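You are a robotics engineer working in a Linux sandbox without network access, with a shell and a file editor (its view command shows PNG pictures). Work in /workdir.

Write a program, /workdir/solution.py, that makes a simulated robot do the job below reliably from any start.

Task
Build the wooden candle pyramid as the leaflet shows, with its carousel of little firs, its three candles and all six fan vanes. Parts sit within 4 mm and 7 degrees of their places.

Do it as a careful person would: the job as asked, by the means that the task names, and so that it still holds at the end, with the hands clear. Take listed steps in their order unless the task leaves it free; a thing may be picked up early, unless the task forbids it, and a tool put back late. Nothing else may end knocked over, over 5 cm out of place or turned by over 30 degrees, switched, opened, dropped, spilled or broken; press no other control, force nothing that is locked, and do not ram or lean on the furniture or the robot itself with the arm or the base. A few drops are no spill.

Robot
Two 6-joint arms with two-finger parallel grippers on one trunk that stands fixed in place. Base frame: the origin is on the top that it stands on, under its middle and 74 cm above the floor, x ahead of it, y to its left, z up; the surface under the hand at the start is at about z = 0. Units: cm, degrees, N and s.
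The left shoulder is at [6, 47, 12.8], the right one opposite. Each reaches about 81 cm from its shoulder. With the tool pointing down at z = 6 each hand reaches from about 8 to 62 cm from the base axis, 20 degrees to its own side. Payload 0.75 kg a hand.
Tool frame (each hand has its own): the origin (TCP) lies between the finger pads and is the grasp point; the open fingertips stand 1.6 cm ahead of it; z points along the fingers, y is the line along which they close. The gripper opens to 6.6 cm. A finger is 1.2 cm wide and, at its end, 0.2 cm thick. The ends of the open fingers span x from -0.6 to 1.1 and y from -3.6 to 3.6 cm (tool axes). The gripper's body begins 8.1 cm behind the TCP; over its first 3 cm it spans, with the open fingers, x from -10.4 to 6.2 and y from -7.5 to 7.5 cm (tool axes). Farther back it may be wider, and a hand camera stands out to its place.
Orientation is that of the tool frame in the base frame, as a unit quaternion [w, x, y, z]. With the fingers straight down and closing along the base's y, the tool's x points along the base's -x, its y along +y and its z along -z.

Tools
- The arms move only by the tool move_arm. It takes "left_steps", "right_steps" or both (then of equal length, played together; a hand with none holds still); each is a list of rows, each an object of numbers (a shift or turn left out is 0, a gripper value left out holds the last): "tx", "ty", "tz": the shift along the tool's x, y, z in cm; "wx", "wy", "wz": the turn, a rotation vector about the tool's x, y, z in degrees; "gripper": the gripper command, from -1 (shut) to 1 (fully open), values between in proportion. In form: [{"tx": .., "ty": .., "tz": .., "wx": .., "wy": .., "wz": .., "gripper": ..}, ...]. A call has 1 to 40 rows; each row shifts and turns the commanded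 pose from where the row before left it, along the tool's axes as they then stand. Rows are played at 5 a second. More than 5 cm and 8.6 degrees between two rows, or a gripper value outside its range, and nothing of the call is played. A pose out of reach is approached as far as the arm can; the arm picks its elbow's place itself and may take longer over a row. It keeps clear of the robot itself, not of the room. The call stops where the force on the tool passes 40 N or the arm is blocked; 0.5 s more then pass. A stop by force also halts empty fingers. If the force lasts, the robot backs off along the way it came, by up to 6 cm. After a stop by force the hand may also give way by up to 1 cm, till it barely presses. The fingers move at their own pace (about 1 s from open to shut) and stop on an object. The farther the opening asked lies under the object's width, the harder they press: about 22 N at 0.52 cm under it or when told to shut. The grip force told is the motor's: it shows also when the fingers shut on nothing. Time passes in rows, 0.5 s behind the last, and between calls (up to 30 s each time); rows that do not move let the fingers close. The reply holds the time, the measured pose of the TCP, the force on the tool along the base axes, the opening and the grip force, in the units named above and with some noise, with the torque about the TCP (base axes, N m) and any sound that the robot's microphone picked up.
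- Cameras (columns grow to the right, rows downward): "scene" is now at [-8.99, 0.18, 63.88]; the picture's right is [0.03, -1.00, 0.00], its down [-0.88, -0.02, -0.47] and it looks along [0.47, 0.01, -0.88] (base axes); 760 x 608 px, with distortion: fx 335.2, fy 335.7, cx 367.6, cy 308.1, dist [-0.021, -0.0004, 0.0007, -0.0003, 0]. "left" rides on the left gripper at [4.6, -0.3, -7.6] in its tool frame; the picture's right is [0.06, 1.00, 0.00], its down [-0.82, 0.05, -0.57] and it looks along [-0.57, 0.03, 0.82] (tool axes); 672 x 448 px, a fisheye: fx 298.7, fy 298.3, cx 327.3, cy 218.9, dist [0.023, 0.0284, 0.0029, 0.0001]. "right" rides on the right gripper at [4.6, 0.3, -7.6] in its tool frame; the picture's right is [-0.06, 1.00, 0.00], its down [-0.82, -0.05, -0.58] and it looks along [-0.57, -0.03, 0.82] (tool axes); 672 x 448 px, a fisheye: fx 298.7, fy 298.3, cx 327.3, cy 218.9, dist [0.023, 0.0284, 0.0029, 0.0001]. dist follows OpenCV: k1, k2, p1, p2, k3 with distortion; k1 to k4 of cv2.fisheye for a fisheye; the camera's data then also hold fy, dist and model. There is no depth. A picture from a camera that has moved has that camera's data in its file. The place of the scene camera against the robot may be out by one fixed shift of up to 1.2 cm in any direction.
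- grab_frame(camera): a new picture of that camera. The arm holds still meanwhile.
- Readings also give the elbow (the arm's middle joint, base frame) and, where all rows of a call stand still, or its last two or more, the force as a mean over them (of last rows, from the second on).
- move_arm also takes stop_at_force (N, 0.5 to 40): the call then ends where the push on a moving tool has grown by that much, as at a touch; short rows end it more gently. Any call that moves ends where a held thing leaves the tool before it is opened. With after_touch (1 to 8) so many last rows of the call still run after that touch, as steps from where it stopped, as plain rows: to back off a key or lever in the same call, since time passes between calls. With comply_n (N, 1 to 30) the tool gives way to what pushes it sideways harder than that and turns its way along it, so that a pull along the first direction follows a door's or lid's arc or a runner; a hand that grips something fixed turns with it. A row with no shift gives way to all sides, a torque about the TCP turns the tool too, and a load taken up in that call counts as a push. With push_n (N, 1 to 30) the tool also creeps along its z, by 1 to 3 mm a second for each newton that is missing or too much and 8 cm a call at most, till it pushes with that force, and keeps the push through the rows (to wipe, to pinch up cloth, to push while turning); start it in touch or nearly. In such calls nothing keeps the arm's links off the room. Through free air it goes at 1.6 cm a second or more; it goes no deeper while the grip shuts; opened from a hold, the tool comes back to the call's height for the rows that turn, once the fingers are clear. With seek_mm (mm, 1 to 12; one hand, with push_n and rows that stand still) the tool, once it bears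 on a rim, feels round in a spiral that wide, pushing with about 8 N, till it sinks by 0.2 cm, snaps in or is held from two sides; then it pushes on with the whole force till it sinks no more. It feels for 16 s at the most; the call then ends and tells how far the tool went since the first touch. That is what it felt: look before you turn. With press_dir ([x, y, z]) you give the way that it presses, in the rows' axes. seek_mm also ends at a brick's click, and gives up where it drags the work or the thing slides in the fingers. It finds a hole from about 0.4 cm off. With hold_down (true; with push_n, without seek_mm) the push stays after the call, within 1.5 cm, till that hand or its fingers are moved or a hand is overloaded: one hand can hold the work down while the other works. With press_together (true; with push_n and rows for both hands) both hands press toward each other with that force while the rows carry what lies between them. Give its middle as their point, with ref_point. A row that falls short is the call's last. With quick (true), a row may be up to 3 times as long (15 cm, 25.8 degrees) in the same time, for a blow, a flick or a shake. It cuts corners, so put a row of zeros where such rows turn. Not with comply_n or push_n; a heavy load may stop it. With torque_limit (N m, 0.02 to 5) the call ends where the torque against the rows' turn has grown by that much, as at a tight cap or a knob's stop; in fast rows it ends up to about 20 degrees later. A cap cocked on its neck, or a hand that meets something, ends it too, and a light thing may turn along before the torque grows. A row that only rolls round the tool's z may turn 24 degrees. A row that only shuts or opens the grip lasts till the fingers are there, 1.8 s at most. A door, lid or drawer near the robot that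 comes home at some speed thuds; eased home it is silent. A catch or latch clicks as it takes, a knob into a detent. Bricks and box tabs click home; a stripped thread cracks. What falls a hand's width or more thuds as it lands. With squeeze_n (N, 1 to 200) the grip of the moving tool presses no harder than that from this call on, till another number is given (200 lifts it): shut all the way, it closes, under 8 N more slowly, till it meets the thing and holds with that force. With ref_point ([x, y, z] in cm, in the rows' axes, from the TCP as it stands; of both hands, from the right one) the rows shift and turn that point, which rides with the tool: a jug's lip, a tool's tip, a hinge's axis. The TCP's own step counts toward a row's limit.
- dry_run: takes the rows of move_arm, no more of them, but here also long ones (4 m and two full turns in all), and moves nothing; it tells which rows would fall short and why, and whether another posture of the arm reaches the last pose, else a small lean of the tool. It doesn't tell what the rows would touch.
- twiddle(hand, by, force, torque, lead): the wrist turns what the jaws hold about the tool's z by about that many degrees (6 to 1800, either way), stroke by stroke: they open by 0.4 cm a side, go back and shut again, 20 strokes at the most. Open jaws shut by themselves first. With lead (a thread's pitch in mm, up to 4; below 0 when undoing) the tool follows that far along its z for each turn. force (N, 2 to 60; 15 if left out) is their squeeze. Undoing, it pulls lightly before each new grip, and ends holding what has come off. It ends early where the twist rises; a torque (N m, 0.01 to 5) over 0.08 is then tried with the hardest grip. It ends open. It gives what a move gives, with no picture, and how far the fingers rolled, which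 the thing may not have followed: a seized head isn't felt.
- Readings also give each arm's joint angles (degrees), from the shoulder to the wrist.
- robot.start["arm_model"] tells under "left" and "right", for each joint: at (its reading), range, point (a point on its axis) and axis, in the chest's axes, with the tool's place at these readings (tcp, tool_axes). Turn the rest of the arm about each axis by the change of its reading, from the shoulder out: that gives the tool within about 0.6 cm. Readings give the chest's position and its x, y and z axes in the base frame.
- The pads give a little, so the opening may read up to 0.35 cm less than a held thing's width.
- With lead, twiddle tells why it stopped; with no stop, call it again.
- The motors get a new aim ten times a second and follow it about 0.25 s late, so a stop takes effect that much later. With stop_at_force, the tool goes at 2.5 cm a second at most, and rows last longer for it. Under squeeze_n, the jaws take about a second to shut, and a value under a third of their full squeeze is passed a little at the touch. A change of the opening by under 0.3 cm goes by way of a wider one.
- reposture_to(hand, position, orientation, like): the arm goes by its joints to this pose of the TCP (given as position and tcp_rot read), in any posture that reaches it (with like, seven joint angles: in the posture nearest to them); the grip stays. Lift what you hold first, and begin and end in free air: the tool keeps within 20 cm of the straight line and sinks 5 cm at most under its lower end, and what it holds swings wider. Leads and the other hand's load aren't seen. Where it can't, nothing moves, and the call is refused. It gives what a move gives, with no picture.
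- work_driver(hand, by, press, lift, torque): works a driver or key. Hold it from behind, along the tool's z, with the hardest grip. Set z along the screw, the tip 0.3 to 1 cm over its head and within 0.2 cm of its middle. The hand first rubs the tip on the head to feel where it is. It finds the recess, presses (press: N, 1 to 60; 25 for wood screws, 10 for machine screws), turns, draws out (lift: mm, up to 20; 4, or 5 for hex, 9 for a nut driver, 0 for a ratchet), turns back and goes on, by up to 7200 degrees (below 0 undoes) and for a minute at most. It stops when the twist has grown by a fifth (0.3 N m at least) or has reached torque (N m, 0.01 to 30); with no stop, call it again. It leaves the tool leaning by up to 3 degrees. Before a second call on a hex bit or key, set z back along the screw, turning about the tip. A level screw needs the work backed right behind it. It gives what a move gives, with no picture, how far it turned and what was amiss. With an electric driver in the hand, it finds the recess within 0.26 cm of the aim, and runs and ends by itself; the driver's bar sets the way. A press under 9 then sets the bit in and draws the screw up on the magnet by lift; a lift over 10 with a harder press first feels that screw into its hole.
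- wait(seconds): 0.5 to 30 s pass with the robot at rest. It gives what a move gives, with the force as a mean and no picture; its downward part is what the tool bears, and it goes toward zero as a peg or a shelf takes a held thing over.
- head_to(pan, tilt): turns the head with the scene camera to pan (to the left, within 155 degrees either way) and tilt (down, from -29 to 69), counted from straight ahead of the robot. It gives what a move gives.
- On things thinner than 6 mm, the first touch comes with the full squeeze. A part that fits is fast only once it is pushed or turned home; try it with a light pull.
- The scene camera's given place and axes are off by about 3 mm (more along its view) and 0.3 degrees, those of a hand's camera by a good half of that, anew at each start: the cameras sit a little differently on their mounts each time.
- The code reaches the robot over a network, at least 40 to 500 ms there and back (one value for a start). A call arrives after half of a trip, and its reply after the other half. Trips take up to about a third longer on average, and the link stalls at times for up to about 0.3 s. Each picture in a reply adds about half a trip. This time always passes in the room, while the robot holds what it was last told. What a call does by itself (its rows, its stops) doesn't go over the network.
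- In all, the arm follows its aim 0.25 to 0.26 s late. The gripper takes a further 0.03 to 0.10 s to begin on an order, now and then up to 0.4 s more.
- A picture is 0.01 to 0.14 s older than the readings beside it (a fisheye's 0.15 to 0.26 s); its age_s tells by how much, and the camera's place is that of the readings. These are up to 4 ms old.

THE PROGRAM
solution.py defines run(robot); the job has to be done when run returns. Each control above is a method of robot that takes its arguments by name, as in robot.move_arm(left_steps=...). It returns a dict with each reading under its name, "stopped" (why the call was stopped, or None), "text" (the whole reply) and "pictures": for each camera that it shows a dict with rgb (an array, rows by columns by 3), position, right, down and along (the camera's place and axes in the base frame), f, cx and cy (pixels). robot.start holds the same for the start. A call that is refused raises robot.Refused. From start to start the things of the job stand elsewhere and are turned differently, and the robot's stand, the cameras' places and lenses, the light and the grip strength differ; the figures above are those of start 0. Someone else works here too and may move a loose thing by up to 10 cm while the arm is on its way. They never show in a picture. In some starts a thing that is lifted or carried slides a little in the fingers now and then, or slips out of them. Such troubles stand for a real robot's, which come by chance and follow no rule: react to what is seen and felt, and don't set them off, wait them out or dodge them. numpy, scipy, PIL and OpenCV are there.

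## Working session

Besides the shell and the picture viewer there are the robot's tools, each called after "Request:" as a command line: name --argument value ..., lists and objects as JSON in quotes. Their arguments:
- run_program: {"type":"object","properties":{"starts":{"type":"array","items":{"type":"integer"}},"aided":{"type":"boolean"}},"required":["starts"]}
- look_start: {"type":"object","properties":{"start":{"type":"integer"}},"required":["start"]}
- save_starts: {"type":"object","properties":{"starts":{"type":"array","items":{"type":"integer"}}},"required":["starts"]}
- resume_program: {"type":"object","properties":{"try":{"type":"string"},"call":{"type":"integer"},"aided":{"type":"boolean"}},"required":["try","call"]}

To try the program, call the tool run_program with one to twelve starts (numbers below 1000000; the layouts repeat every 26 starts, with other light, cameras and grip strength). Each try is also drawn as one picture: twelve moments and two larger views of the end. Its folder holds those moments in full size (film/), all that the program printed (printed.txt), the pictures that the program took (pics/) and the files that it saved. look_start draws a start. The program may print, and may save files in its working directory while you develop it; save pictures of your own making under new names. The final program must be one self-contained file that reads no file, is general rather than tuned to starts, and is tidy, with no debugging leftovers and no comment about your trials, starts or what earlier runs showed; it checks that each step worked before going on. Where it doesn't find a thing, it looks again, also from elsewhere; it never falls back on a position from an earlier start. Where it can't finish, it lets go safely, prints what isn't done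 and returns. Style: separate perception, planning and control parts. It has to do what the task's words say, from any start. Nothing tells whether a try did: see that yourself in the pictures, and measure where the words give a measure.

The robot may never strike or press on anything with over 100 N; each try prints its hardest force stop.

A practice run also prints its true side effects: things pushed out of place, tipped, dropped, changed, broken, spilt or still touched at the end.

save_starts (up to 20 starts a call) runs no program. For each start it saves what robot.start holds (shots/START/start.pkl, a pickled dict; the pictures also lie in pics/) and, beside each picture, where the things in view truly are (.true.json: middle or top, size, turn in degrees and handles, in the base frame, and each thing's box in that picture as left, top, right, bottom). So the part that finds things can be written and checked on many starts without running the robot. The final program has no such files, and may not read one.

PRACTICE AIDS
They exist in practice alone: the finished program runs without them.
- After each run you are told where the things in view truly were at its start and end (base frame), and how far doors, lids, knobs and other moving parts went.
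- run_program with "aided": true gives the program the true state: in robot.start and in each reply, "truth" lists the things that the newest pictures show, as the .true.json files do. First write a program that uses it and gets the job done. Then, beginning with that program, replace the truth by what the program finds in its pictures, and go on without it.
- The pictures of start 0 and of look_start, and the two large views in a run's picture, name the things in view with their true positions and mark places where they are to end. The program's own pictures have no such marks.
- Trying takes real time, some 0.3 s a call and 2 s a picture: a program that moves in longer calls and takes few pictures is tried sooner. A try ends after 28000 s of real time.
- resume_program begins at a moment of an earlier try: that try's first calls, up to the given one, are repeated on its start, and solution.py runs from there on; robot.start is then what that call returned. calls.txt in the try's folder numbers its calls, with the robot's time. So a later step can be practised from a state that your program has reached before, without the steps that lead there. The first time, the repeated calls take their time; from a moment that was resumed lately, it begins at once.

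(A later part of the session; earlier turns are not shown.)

```bash
cd /workdir; ls; ls src dev runs; wc -l src/*.py; cat src/00_head.py src/10_geometry.py src/12_kinematics.py src/15_paint.py
```

```text
dev
pics
runs
shots
solution.py
src
start0
dev:
ex1.py
ex2.py
ex3.py
ex4.py
ex_lib.py
load.py
pparts.py
pshapes.py
t1.py
t10.py
t11.py
t12.py
t13.py
t14.py
t15.py
t16.py
t17.py
t18.py
t19.py
t2.py
t20.py
t3.py
t4.py
t4b.py
t5.py
t6.py
t7.py
t8.py
t9.py
util.py

runs:
002_start1
004_start0
005_start24
006_start0
006_start2
006_start4
007_start23
007_start24

src:
00_head.py
10_geometry.py
12_kinematics.py
15_paint.py
20_shape.py
25_parts.py
30_view.py
35_search.py
40_world.py
50_plan.py
60_arm.py
   11 src/00_head.py
  100 src/10_geometry.py
   75 src/12_kinematics.py
   46 src/15_paint.py
  153 src/20_shape.py
  211 src/25_parts.py
  240 src/30_view.py
  255 src/35_search.py
  152 src/40_world.py
  261 src/50_plan.py
  146 src/60_arm.py
 1650 total
"""Builds the wooden candle pyramid with two arms, in the order of its leaflet."""

from functools import lru_cache
from itertools import combinations, product

import cv2
import numpy as np
from scipy.linalg import block_diag
from scipy.ndimage import maximum_filter1d
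from scipy.spatial import ConvexHull, cKDTree
from scipy.spatial.transform import Rotation
# ======================================================================================
# Geometry: poses are 4 x 4 matrices, lengths are in cm and angles in degrees
# ======================================================================================

X, Y, Z = np.eye(3)
RAD = np.pi / 180


def unit(v):
    v = np.asarray(v, float)
    return v / np.maximum(np.linalg.norm(v, axis=-1, keepdims=True), 1e-12)


def rot(vector):
    """The rotation matrix of a rotation vector."""
    return cv2.Rodrigues(np.asarray(vector, float) * RAD)[0]


def rotvec(matrix):
    return Rotation.from_matrix(matrix).as_rotvec() / RAD


def pose(place=(0, 0, 0), axes=None):
    result = np.eye(4)
    result[:3, 3] = place
    if axes is not None:
        result[:3, :3] = axes
    return result


def turn(vector):
    return pose(axes=rot(vector))


def inverse(t):
    return pose(-t[:3, :3].T @ t[:3, 3], t[:3, :3].T)


def apply(t, points):
    return np.asarray(points, float) @ t[:3, :3].T + t[:3, 3]


def shifted(t, shift):
    """The pose moved along the outer frame's axes."""
    return pose(t[:3, 3] + shift, t[:3, :3])


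def nudged(t, step):
    """The pose after a step (shift, rotation vector) given in its own axes."""
    return t @ pose(step[:3], rot(step[3:]))


def step_between(a, b):
    """The step that nudges pose a to pose b."""
    d = inverse(a) @ b
    return np.r_[d[:3, 3], rotvec(d[:3, :3])]


def angle_between(a, b):
    return np.arccos(np.clip(unit(a) @ unit(b), -1, 1)) / RAD


def swing(a, b):
    """The smallest rotation that takes direction a to direction b."""
    return rot(unit(np.cross(a, b)) * angle_between(a, b))


def heading(v):
    return np.arctan2(v[1], v[0]) / RAD


def wrap(angle, period=360):
    return (angle + period / 2) % period - period / 2


def polar(radius, angle, z=0.0):
    return np.array([radius * np.cos(angle * RAD), radius * np.sin(angle * RAD), z])


class Link:
    """An uncertain relative pose. Chains of links place the cameras and the things."""

    def __init__(self, value, spread=None):
        self.pose = self.mean = value
        self.info = None
        if spread is not None:
            self.expect(value, spread)

    def expect(self, value, spread):
        """Start from this pose, believed to within spread (six sigmas or a covariance)."""
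        spread = np.asarray(spread, float)
        self.pose = self.mean = value
        self.info = np.diag(spread ** -2.0) if spread.ndim == 1 else np.linalg.inv(spread)


def chain_pose(chain):
    result = np.eye(4)
    for link in chain:
        result = result @ link.pose
    return result


class Kinematics:
    """The joints of one arm, with the offsets by which their readings are out.

    Joint angles here are: azimuth, upper arm from upright, elbow bend, forearm roll,
    wrist bend, hand roll. "Read" poses are what the motors tell; "true" poses are
    where the hand really is.
    """

    AXES = (Z, Y, Y, Z, Y, Z)
    OFFSET_SPREAD = (1.0, 1.0, 1.5, 3.0, 3.0, 3.0)
    LOWEST = np.array([-170, -60, 12, -110, 14, -168])
    HIGHEST = np.array([170, 76, 152, 110, 121, 168])

    def __init__(self, model, chest):
        points = np.array(model['point'], float)
        self.shoulder = np.asarray(chest, float) + points[1]
        self.upper = np.linalg.norm(points[3] - points[1])
        self.fore = np.linalg.norm(points[5] - points[3])
        self.hand = np.linalg.norm(model['tcp'] - points[5])
        self.offsets = [Link(np.eye(4), np.r_[[0.005] * 3, 0.01 + spread * axis])
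                        for axis, spread in zip(self.AXES, self.OFFSET_SPREAD)]
        self.bias = np.zeros(6)

    def adopt_offsets(self):
        """Take over the fitted offsets for the conversions between read and true."""
        self.bias = np.array([rotvec(link.pose[:3, :3]) @ axis
                              for link, axis in zip(self.offsets, self.AXES)])
        for link, axis, angle in zip(self.offsets, self.AXES, self.bias):
            link.pose = turn(axis * angle)

    def stages(self, joints):
        places = (self.shoulder, 0 * Z, self.upper * Z, self.fore * Z, 0 * Z, self.hand * Z)
        return [pose(place, rot(axis * angle))
                for place, axis, angle in zip(places, self.AXES, joints)]

    def forward(self, joints):
        return np.linalg.multi_dot(self.stages(joints))

    def chain(self, joints):
        """Links from the room to the true hand at these joint readings."""
        return [link for stage, offset in zip(self.stages(joints), self.offsets)
                for link in (Link(stage), offset)]

    def solve(self, hands):
        """The joint angles for one or many hand poses; out of reach, the elbow is straight."""
        wrist = hands[..., :3, 3] - self.hand * hands[..., :3, 2] - self.shoulder
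        span = np.linalg.norm(wrist, axis=-1)
        azimuth, lean = np.arctan2(wrist[..., 1], wrist[..., 0]), np.arccos(wrist[..., 2] / span)
        first, second = (np.arccos(np.clip((a * a + span ** 2 - b * b) / (2 * a * span), -1, 1))
                         for a, b in ((self.upper, self.fore), (self.fore, self.upper)))
        across = np.stack([-np.sin(azimuth), np.cos(azimuth), 0 * azimuth], -1)
        slope = (lean + second)[..., None]
        along = np.sin(slope) * np.cross(across, Z) + np.cos(slope) * Z
        rest = np.stack([np.cross(across, along), across, along], -2) @ hands[..., :3, :3]
        return np.stack([azimuth, lean - first, first + second,
                         np.arctan2(rest[..., 1, 2], rest[..., 0, 2]),
                         np.arccos(np.clip(rest[..., 2, 2], -1, 1)),
                         np.arctan2(rest[..., 2, 1], -rest[..., 2, 0])], -1) / RAD

    def slack(self, joints):
        """By how many degrees these true joint angles stay inside the limits."""
        return np.minimum(joints - self.bias - self.LOWEST, self.HIGHEST - joints + self.bias).min(-1)

    def limited(self, joints):
        return np.clip(joints, self.LOWEST + self.bias + 2, self.HIGHEST + self.bias - 2)

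    def strain(self, hands):
        """A cost for awkward hand poses, infinite for those out of reach."""
        joints = self.solve(hands)
        slack = self.slack(joints)
        cost = (np.clip(1 - slack / 22, 0, 1) ** 2 + 0.3 * (joints[..., 3] / 90) ** 2
                + 0.2 * (joints[..., 5] / 170) ** 2)
        return np.where(slack > 0, cost, np.inf)
# ======================================================================================
# Perception 0: materials
# ======================================================================================

HOLE, WALNUT, BRASS, BEECH, GREEN, NAVY, RED, WHITE, BLACK, FELT, CLUTTER = range(11)

# Ranges of log(red / green), log(blue / green) and log(brightness), relative to white.
PAINTS = np.array([
    [(-9, 9), (-9, 9), (-9, -1.0)],
    [(0.17, 0.55), (-0.45, -0.05), (-2.6, -0.5)],
    [(0.03, 0.35), (-1.60, -0.30), (-2.4, 0.4)],
    [(0.06, 0.35), (-0.60, -0.15), (-1.5, 0.4)],
    [(-0.80, -0.18), (-0.60, -0.10), (-2.8, -0.7)],
    [(-0.15, 0.12), (0.28, 0.80), (-2.6, -0.9)],
    [(0.45, 2.00), (-0.20, 0.25), (-2.4, -0.2)],
    [(-0.07, 0.09), (-0.17, 0.06), (-1.0, 0.5)],
    [(-0.13, 0.10), (-0.10, 0.20), (-4.0, -1.2)],
    [(-0.20, 0.00), (0.15, 0.34), (-1.7, -0.2)],
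    [(-9, 9), (-9, 9), (-9, 9)],
])


def colour_features(colours):
    """The three features of PAINTS for colours that are relative to white."""
    logs = np.log(colours + 0.04)
    return np.stack([logs[..., 0] - logs[..., 1], logs[..., 2] - logs[..., 1],
                     np.log(colours.mean(-1) + 0.04)], axis=-1)


def paint_match(colours, paints):
    """From 0 to 1: how well colours (relative to white) suit these materials."""
    features, limits = colour_features(colours), PAINTS[paints]
    excess = np.maximum(np.maximum(limits[..., 0] - features, features - limits[..., 1]), 0)
    return np.exp(-0.5 * ((excess / (0.04, 0.05, 0.2)) ** 2).sum(-1))


def white_of(rgb):
    """The colour that white things have in a picture."""
    pixels = rgb[::4, ::4].reshape(-1, 3).astype(np.float32)
    dimmest = pixels.min(1)
    bright = np.median(pixels[dimmest >= np.percentile(dimmest, 94)], axis=0)
    tint = np.log((pixels + 1) / (pixels[:, 1:2] + 1))
    neutral = ((pixels.max(1) < 250) & (dimmest > 0.6 * bright.min())
               & (np.abs(tint - (0.05, 0, -0.12)) < (0.12, 1, 0.11)).all(1))
    cast = np.median(tint[neutral], axis=0) if neutral.sum() > 150 else np.array([0.05, 0, -0.12])
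    return (max(bright[1], 165) * np.exp(cast)).astype(np.float32)
```

```bash
cd /workdir; cat src/20_shape.py src/25_parts.py
```

```text
# ======================================================================================
# Perception 1: shapes that can be projected into a picture
# ======================================================================================

SAMPLE_PITCH = 0.12
PLANES_PER_SOLID = 14


class Shape:
    """A rigid model: convex solids that hide things and edges that show in pictures."""

    def __init__(self):
        self.solids = []        # plane equations, inside where normal . x + offset < 0
        self.corners = []       # the corner points of each solid
        self.paints = []        # the material of each solid
        self.cones = []         # turned faces, whose outline depends on the viewpoint
        self.holes = []         # the rim points of each hole in a top face
        self.rows = []          # fixed edge samples: point, tangent, two normals, paint

    def _solid(self, corners, paint):
        hull = ConvexHull(corners)
        planes = hull.equations[np.unique(hull.equations.round(4) + 0.0, axis=0,
                                          return_index=True)[1]]
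        self.solids.append(np.resize(planes, (PLANES_PER_SOLID, 4)))
        self.corners.append(np.asarray(corners, float))
        self.paints.append(paint)
        return planes

    def line(self, a, b, normal_a, normal_b, paint):
        a, b = np.asarray(a, float), np.asarray(b, float)
        length = np.linalg.norm(b - a)
        count = int(np.clip(length / SAMPLE_PITCH, 2, 40))
        for s in (np.arange(count) + 0.5) / count:
            self.rows.append([*(a + s * (b - a)), *((b - a) / count), *normal_a, *normal_b, paint])

    def circle(self, centre, radius, normal_a, normal_b, paint):
        """A level circle; the normals beside it are given as (outward, upward)."""
        count = int(np.clip(2 * np.pi * radius / SAMPLE_PITCH, 20, 120))
        for angle in np.arange(count) * 360 / count:
            out = polar(1, angle)
            self.rows.append([*(centre + radius * out),
                              *polar(2 * np.pi * radius / count, angle + 90),
                              *(normal_a[0] * out + normal_a[1] * Z),
                              *(normal_b[0] * out + normal_b[1] * Z), paint])

    def block(self, corners, paint, edges=True):
        """A convex solid with flat faces."""
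        corners = np.asarray(corners, float)
        planes = self._solid(corners, paint)
        touches = np.abs(corners @ planes[:, :3].T + planes[:, 3]) < 1e-3
        for i, j in combinations(range(len(planes)) if edges else (), 2):
            ends = corners[touches[:, i] & touches[:, j]]
            if len(ends) == 2:
                self.line(*ends, planes[i, :3], planes[j, :3], paint)

    def box(self, xs, ys, zs, paint, at=np.eye(4), edges=True):
        self.block(apply(at, list(product(xs, ys, zs))), paint, edges)

    def lathe(self, profile, paint, at=np.zeros(3)):
        """A turned body; the profile lists (radius, height) from the bottom up."""
        profile = [(0, profile[0][1]), *profile, (0, profile[-1][1])]
        faces = list(zip(profile, profile[1:]))
        normals = [unit([z1 - z0, r0 - r1]) for (r0, z0), (r1, z1) in faces]
        for (r0, z0), (r1, z1) in faces:
            if z1 > z0:
                self.cones.append((at, r0, z0, r1, z1, paint))
                self._solid([at + polar(r, a, z) for r, z in ((r0, z0), (r1, z1))
                             for a in range(0, 360, 30)], paint)
        for (radius, z), below, above in zip(profile[1:], normals, normals[1:]):
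            if radius > 0.1:
                self.circle(at + z * Z, radius, below, above, paint)

    def hole(self, centre, radius):
        self.holes.append(np.array([centre + polar(radius, a) for a in range(0, 360, 30)]))
        self.circle(np.asarray(centre, float), radius, (0, 1), (0, 1), HOLE)

    def slot(self, xs, ys, z, at=np.eye(4)):
        ring = apply(at, [(xs[i], ys[j], z) for i, j in ((0, 0), (1, 0), (1, 1), (0, 1))])
        self.holes.append(ring)
        for a, b in zip(ring, np.roll(ring, -1, axis=0)):
            self.line(a, b, Z, Z, HOLE)

    def done(self):
        self.rows = np.array(self.rows, float).reshape(-1, 13)
        self.solids = np.array(self.solids)
        self.middles = np.array([(c.min(0) + c.max(0)) / 2 for c in self.corners])
        self.middle = (np.vstack(self.corners).min(0) + np.vstack(self.corners).max(0)) / 2
        self.radii = np.array([np.linalg.norm(c - m, axis=1).max()
                               for c, m in zip(self.corners, self.middles)])
        return self

    def edges_from(self, eye):
        """Edge samples that face the eye: points, tangents, outward directions, paints.

        The outward direction is zero on creases, which have the thing on both sides.
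        """
        points, tangents, a, b = (self.rows[:, i:i + 3] for i in (0, 3, 6, 9))
        paints = self.rows[:, 12].astype(int)
        rays = unit(eye - points)
        facing_a, facing_b = (rays * a).sum(1), (rays * b).sum(1)
        front, back = np.maximum(facing_a, facing_b), np.minimum(facing_a, facing_b)
        outline = (front > 0) & (back <= 0)
        crease = (back > 0.2) & ((a * b).sum(1) < 0.6)
        mark = (paints == HOLE) & (front > 0.2)
        outward = (a + b) * outline[:, None] + np.cross(tangents, a) * mark[:, None]
        keep = outline | crease | mark
        found = [(points[keep], tangents[keep], outward[keep], paints[keep])]
        for at, r0, z0, r1, z1, paint in self.cones:
            slope, rel = (r1 - r0) / (z1 - z0), eye - at
            cosine = (r0 + slope * (rel[2] - z0)) / max(np.hypot(rel[0], rel[1]), 1e-9)
            if abs(cosine) < 1:
                count = int(np.clip((z1 - z0) / SAMPLE_PITCH, 2, 80))
                s = (np.arange(count)[:, None] + 0.5) / count
                for sign in (-1, 1):
                    out = polar(1, heading(rel) + sign * np.arccos(cosine) / RAD)
                    along = (r1 - r0) * out + (z1 - z0) * Z
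                    found.append((at + r0 * out + z0 * Z + s * along,
                                  np.tile(along / count, (count, 1)),
                                  np.tile(out - slope * Z, (count, 1)), np.full(count, paint)))
        return [np.concatenate(column) for column in zip(*found)]

    def hides(self, eye, points, grow=0.0):
        """Which points are hidden from the eye by this shape, grown by a margin."""
        rays = points - eye
        to_middle = self.middles - eye
        along = np.clip(rays @ to_middle.T / (rays ** 2).sum(1)[:, None], 0, 1)
        miss = np.linalg.norm(along[..., None] * rays[:, None] - to_middle, axis=2)
        ray, solid = np.nonzero(miss < self.radii + 2 * max(grow, 0))
        planes = self.solids[solid]
        start = planes[..., :3] @ eye + planes[..., 3] - grow
        rate = np.einsum('npk,nk->np', planes[..., :3], rays[ray])
        crossing = -start / np.where(np.abs(rate) < 1e-9, 1e-9, rate)
        enters = np.where(rate < 0, crossing, 0).max(1, initial=0)
        leaves = np.where(rate >= 0, crossing, 1).min(1, initial=1)
        hidden = np.zeros(len(points), bool)
        hidden[ray[enters < leaves]] = True
        return hidden

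    def holds(self, points, grow=0.0):
        """Which points lie inside the shape, grown by a margin."""
        depths = self.solids[..., :3] @ points.T + self.solids[..., 3:]
        return (depths.max(1) < grow).any(0)

    def surface(self, pitch):
        """Points all over the shape's solids, about this far apart."""
        points = [np.vstack(self.corners)]
        for corners in self.corners:
            for a, b, c in corners[ConvexHull(corners).simplices]:
                count = int(1.5 * np.linalg.norm([b - a, c - a, c - b], axis=1).max() / pitch) + 1
                i, j = np.triu_indices(count + 1)
                points.append(a + (np.outer(i, b - a) + np.outer(j - i, c - a)) / count)
        points = np.vstack(points)
        return points[np.unique(np.round(points / pitch) + 0.0, axis=0, return_index=True)[1]]
# ======================================================================================
# Perception 2: the catalogue of the kit, its surroundings and the hand
# ======================================================================================

ROUND = 0               # the symmetry of a turned part
RACK_PITCH = 5.28
UPRIGHT = np.eye(4)


class Kind:
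    """One sort of thing. Its origin is at the foot of its axis, and z is up when it is fitted.

    paint: its main material; symmetry: the turn about z after which it looks the same;
    rests: its poses on a table; grips: (point, width, cost) of the places to hold it;
    depth: how far ahead of the TCP that point is held; pitch: the hand's best lean from
    the part's axis; sockets: the places where other things go into or onto it.
    """

    def __init__(self, name, shape, paint, symmetry, rests=(UPRIGHT,), grips=(), sockets=(),
                 grain=0.4, depth=0.6, pitch=35):
        self.name, self.shape, self.paint, self.symmetry = name, shape.done(), paint, symmetry
        self.rests, self.grips, self.sockets = rests, grips, sockets
        self.cloud = shape.surface(grain)
        self.pad, self.pitch = np.array([0.33, 0, depth]), pitch


class Socket:
    """Where a kind of part sits when it is home, and how far it travels in contact before."""

    def __init__(self, kind, place, travel, yaw=0):
        self.kind, self.pose, self.travel = kind, pose(place, rot(yaw * Z)), travel


def lying(height, tilt=90):
    return pose(height * Z, rot(tilt * Y))


def spindle_kind():
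    shape = Shape()
    shape.lathe([(0.25, 0), (0.39, 0.3), (0.39, 17.2), (0.25, 17.5)], BRASS)
    return Kind('spindle', shape, BRASS, ROUND, [lying(0.4)],
                [(7.5 * Z, 0.8, 0), (10 * Z, 0.8, 0.4), (13 * Z, 0.8, 1)])


def pillar_kind():
    shape = Shape()
    peg = [(0.25, 0), (0.38, 0.35), (0.38, 1.3)]
    half = [(0.8, 1.3), (0.8, 2.46), (0.6, 2.88), (0.73, 3.29), (0.6, 3.85), (0.76, 5.3)]
    shape.lathe(peg, BEECH)
    shape.lathe(half + [(r, 12.1 - z) for r, z in half[::-1]], NAVY)
    shape.lathe([(r, 12.1 - z) for r, z in peg[::-1]], BEECH)
    return Kind('pillar', shape, NAVY, ROUND, [lying(0.8)],
                [(6.05 * Z, 1.55, 0), (10.2 * Z, 1.6, 1)])


def candle_kind():
    shape = Shape()
    shape.lathe([(0.55, 0), (0.7, 0.3), (0.7, 5.79), (0.2, 6.5)], WHITE)
    return Kind('candle', shape, WHITE, ROUND, [lying(0.7), UPRIGHT],
                [(4 * Z, 1.4, 0), (5 * Z, 1.4, 0.3)])


def fir_kind():
    shape = Shape()
    shape.lathe([(0.16, 0), (0.29, 0.25), (0.29, 0.78)], BEECH)
    shape.lathe([(1.235, 0.78), (1.235, 1.57), (0.815, 2.42), (1.03, 2.42), (0.49, 3.73),
                 (0.735, 3.73), (0.09, 5.4)], GREEN)
    return Kind('fir', shape, GREEN, ROUND, [UPRIGHT, lying(1.56, 103.3)], [(1.6 * Z, 2.45, 0)],
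                depth=1.25)


def vane_kind():
    shape = Shape()
    shape.box((-0.68, 0.68), (-0.215, 0.215), (0, 2.48), BEECH)
    shape.box((0.6, 1.5), (-0.215, 0.215), (1.45, 2.48), BEECH)
    shape.box((1.46, 3.49), (-0.585, 0.585), (1.42, 2.53), BEECH)
    blade = [(x, side * y, z) for x, y in ((3.47, 0.6), (9.1, 2.11), (10.09, 1.62), (10.47, 0.1))
             for side in (-1, 1) for z in (-0.13, 0.13)]
    shape.block(apply(pose(1.98 * Z, rot(30.3 * X)), blade), BEECH)
    rests = [pose(height * Z, rot(pitch * Y) @ rot(roll * X)) for roll, pitch, height in VANE_RESTS]
    return Kind('vane', shape, BEECH, 360, rests, [(np.array([2.35, 0, 2.0]), 1.17, 0)],
                depth=0.95, pitch=0)


def hub_kind():
    shape = Shape()
    shape.lathe([(2.9, 0.03), (2.9, 2.42)], BEECH)
    shape.lathe([(0.37, 2.42), (0.66, 3.2), (0.585, 4.06), (0.06, 4.82)], BRASS)
    for angle in range(0, 360, 60):
        shape.slot((1.05, 2.46), (-0.24, 0.24), 2.42, turn(angle * Z))
    return Kind('hub', shape, BEECH, 60, grips=[(1.5 * Z, 5.8, 0), (3.5 * Z, 1.3, 1)],
                sockets=[Socket(VANE, polar(1.755, a, 1.07), 1.35, a) for a in range(0, 360, 60)])


def disc_kind():
    shape = Shape()
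    shape.lathe([(4.8, 0.3), (4.8, 1.19)], WHITE)
    shape.lathe([(1.0, 1.19), (1.0, 2.8)], WHITE)
    shape.hole(2.8 * Z, 0.42)
    for angle in (0, 120, 240):
        shape.hole(polar(3.21, angle, 1.19), 0.315)
    return Kind('disc', shape, WHITE, 120, grips=[(2.35 * Z, 2.0, 0)], depth=1.0, pitch=50,
                sockets=[Socket(FIR, polar(3.21, a, 0.41), 0.78) for a in (0, 120, 240)])


def yoke_kind():
    shape = Shape()
    shape.lathe([(1.4, 0.03), (1.4, 2.8)], RED)
    shape.hole(2.8 * Z, 0.465)
    for angle in (0, 120, 240):
        shape.box((1.25, 5.56), (-0.69, 0.69), (0.1, 1.0), RED, turn(angle * Z))
        shape.lathe([(1.2, 0.03), (1.2, 1.11)], RED, polar(6.61, angle))
        shape.hole(polar(6.61, angle, 1.11), 0.44)
    return Kind('yoke', shape, RED, 120, grips=[(2.2 * Z, 2.8, 0)], depth=0.9)


def base_kind():
    shape = Shape()
    shape.block([polar(10.8, a, z) for a in range(0, 360, 60) for z in (0.07, 2)], WALNUT)
    shape.lathe([(1.095, 2), (1.095, 3.4)], BRASS)
    shape.hole(3.4 * Z, 0.41)
    sockets = [Socket(SPINDLE, 1.4 * Z, 2.0), Socket(DISC, 3.4 * Z, 15.5),
               Socket(YOKE, 11.5 * Z, 7.4, 60), Socket(HUB, 17.3 * Z, 1.6, 30)]
    for angle in (0, 120, 240):
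        shape.lathe([(1.18, 2), (1.18, 3.58)], BRASS, polar(8.31, angle))
        shape.hole(polar(8.31, angle, 3.58), 0.72)
        shape.hole(polar(6.61, angle + 60, 2), 0.39)
        sockets += [Socket(CANDLE, polar(8.31, angle, 2.2), 1.4),
                    Socket(PILLAR, polar(6.61, angle + 60, 0.7), 1.3)]
    return Kind('base', shape, WALNUT, 120, sockets=sockets, grain=0.6)


def rack_kind(name, paint, size, contents):
    """A bar with a row of holes; contents lists (kind, depth of its hole)."""
    length, width, height = size
    shape, sockets = Shape(), []
    shape.box((-length / 2, length / 2), (-width / 2, width / 2), (0.07, height), paint)
    for i, (kind, depth) in enumerate(contents):
        mouth = np.array([(i - (len(contents) - 1) / 2) * RACK_PITCH, 0.93 * (kind is VANE), height])
        sockets.append(Socket(kind, mouth - depth * Z, depth, 90))
        if kind is VANE:
            shape.slot((-0.24, 0.24), (-0.71, 0.71), 0, pose(mouth))
        elif kind is FIR:
            shape.hole(mouth, 0.31)
    return Kind(name, shape, paint, 360, sockets=sockets, grain=0.7)


def mat_kind():
    shape = Shape()
    shape.box((-17.5, 17.5), (-36.5, 36.5), (0, 0.07), FELT)
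    return Kind('mat', shape, FELT, 180, grain=20)


def surroundings_kind():
    """What stands round the mat: the leaflet on its stand and the kits to either side."""
    shape = Shape()
    shape.block([(x, y, z) for y in (-22.2, 20.5) for x, z in ((17, 0), (30.6, 27.5), (31, 0))],
                CLUTTER, edges=False)
    for xs, ys, height in (((-17, 17), (-46, -40.5), 1.5), ((-15, 15), (-75, -50), 9.5),
                           ((16, 32), (-75, -53), 28), ((-17, 2), (55, 75), 9),
                           ((0, 16), (60, 75), 28), ((-18, 18), (-50, -37.5), 0.1)):
        shape.box(xs, ys, (0, height), CLUTTER, edges=False)
    return Kind('surroundings', shape, CLUTTER, 360, grain=1.0)


def trunk_kind():
    """The fixed parts of the robot: the post of its head and the feet of its arms."""
    shape = Shape()
    shape.lathe([(5.2, 0), (5.2, 4.5), (4.3, 12)], BLACK, 0.4 * X)
    shape.block([polar(3, a, z) + x * X for a in range(0, 360, 45) for x, z in ((0, 12), (-11, 52))],
                BLACK, edges=False)
    for y in (-47, 47):
        shape.lathe([(10.3, 0), (10.3, 1.2), (6.8, 1.2), (6.8, 8), (5.5, 16)], BLACK,
                    np.array([6, y, 0]))
    return Kind('trunk', shape, BLACK, 360, grain=0.9)


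@lru_cache(maxsize=None)
def hand_shape(width):
    """The gripper at this opening, in the tool's axes. Only its fingers have edges."""
    shape = Shape()
    for side in (-1, 1):
        tip = [(x, y, 1.616) for x in (-0.117, 0.874) for y in (0, 0.17)]
        root = [(x, y, -5) for x in (-2.523, 2.15) for y in (0.665, 3.155)]
        knuckle = [(x, y, z) for y in (0.685, 2.9) for x, z in (
            (2, -3.8), (2.9, -4.9), (2.9, -5.7), (2.1, -7.9), (-1.9, -7.9), (-2.55, -5.6),
            (-2.47, -4.9))]
        for corners, edges in ((tip + root, True), (knuckle, False)):
            shape.block((np.array(corners) + width / 2 * Y) * (1, side, 1), BLACK, edges)
    shape.rows = [row for row in shape.rows if row[2] > -4.8]
    shape.box((-2.6, 2.6), (-7.5, 7.5), (-10.6, -8.1), BLACK, edges=False)
    shape.box((2.6, 6.2), (-1.8, 1.8), (-10, -8.1), BLACK, edges=False)
    shape.block([(x, y, z) for y in (-2.7, 2.7) for x, z in (
        (-2.6, -12), (-8.5, -9.6), (-10.4, -10.2), (-11, -12.8), (-7, -14.4), (-2.6, -14))],
        BLACK, edges=False)
    shape.block([polar(3.6, a, z) for a in range(0, 360, 45) for z in (-22.5, -10.6)],
                BLACK, edges=False)
    return shape.done()


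VANE_RESTS = [(-31, 9.3, 0.2), (151, 5.2, 2.8), (-90, -9.6, 0.33), (90, -9.6, 0.33)]
SPINDLE, PILLAR, CANDLE, FIR, VANE = (spindle_kind(), pillar_kind(), candle_kind(), fir_kind(),
                                      vane_kind())
HUB, DISC, YOKE = hub_kind(), disc_kind(), yoke_kind()
BASE, MAT, SURROUNDINGS, TRUNK = base_kind(), mat_kind(), surroundings_kind(), trunk_kind()
RACKS = (rack_kind('vane rack', WALNUT, (30, 4.2, 2.6), [(VANE, 1.35)] * 6),
         rack_kind('candle rack', BEECH, (30, 4, 2), [(FIR, 0.78)] * 3 + [(CANDLE, 1.4)] * 3),
         rack_kind('pillar rack', BEECH, (19.9, 4.4, 2.6), [(PILLAR, 1.3)] * 3 + [(SPINDLE, 2.0)]))

# The leaflet's steps after the base: which parts, and how many.
LEAFLET = {SPINDLE: 1, DISC: 1, FIR: 3, PILLAR: 3, YOKE: 1, CANDLE: 3, HUB: 1, VANE: 6}
```

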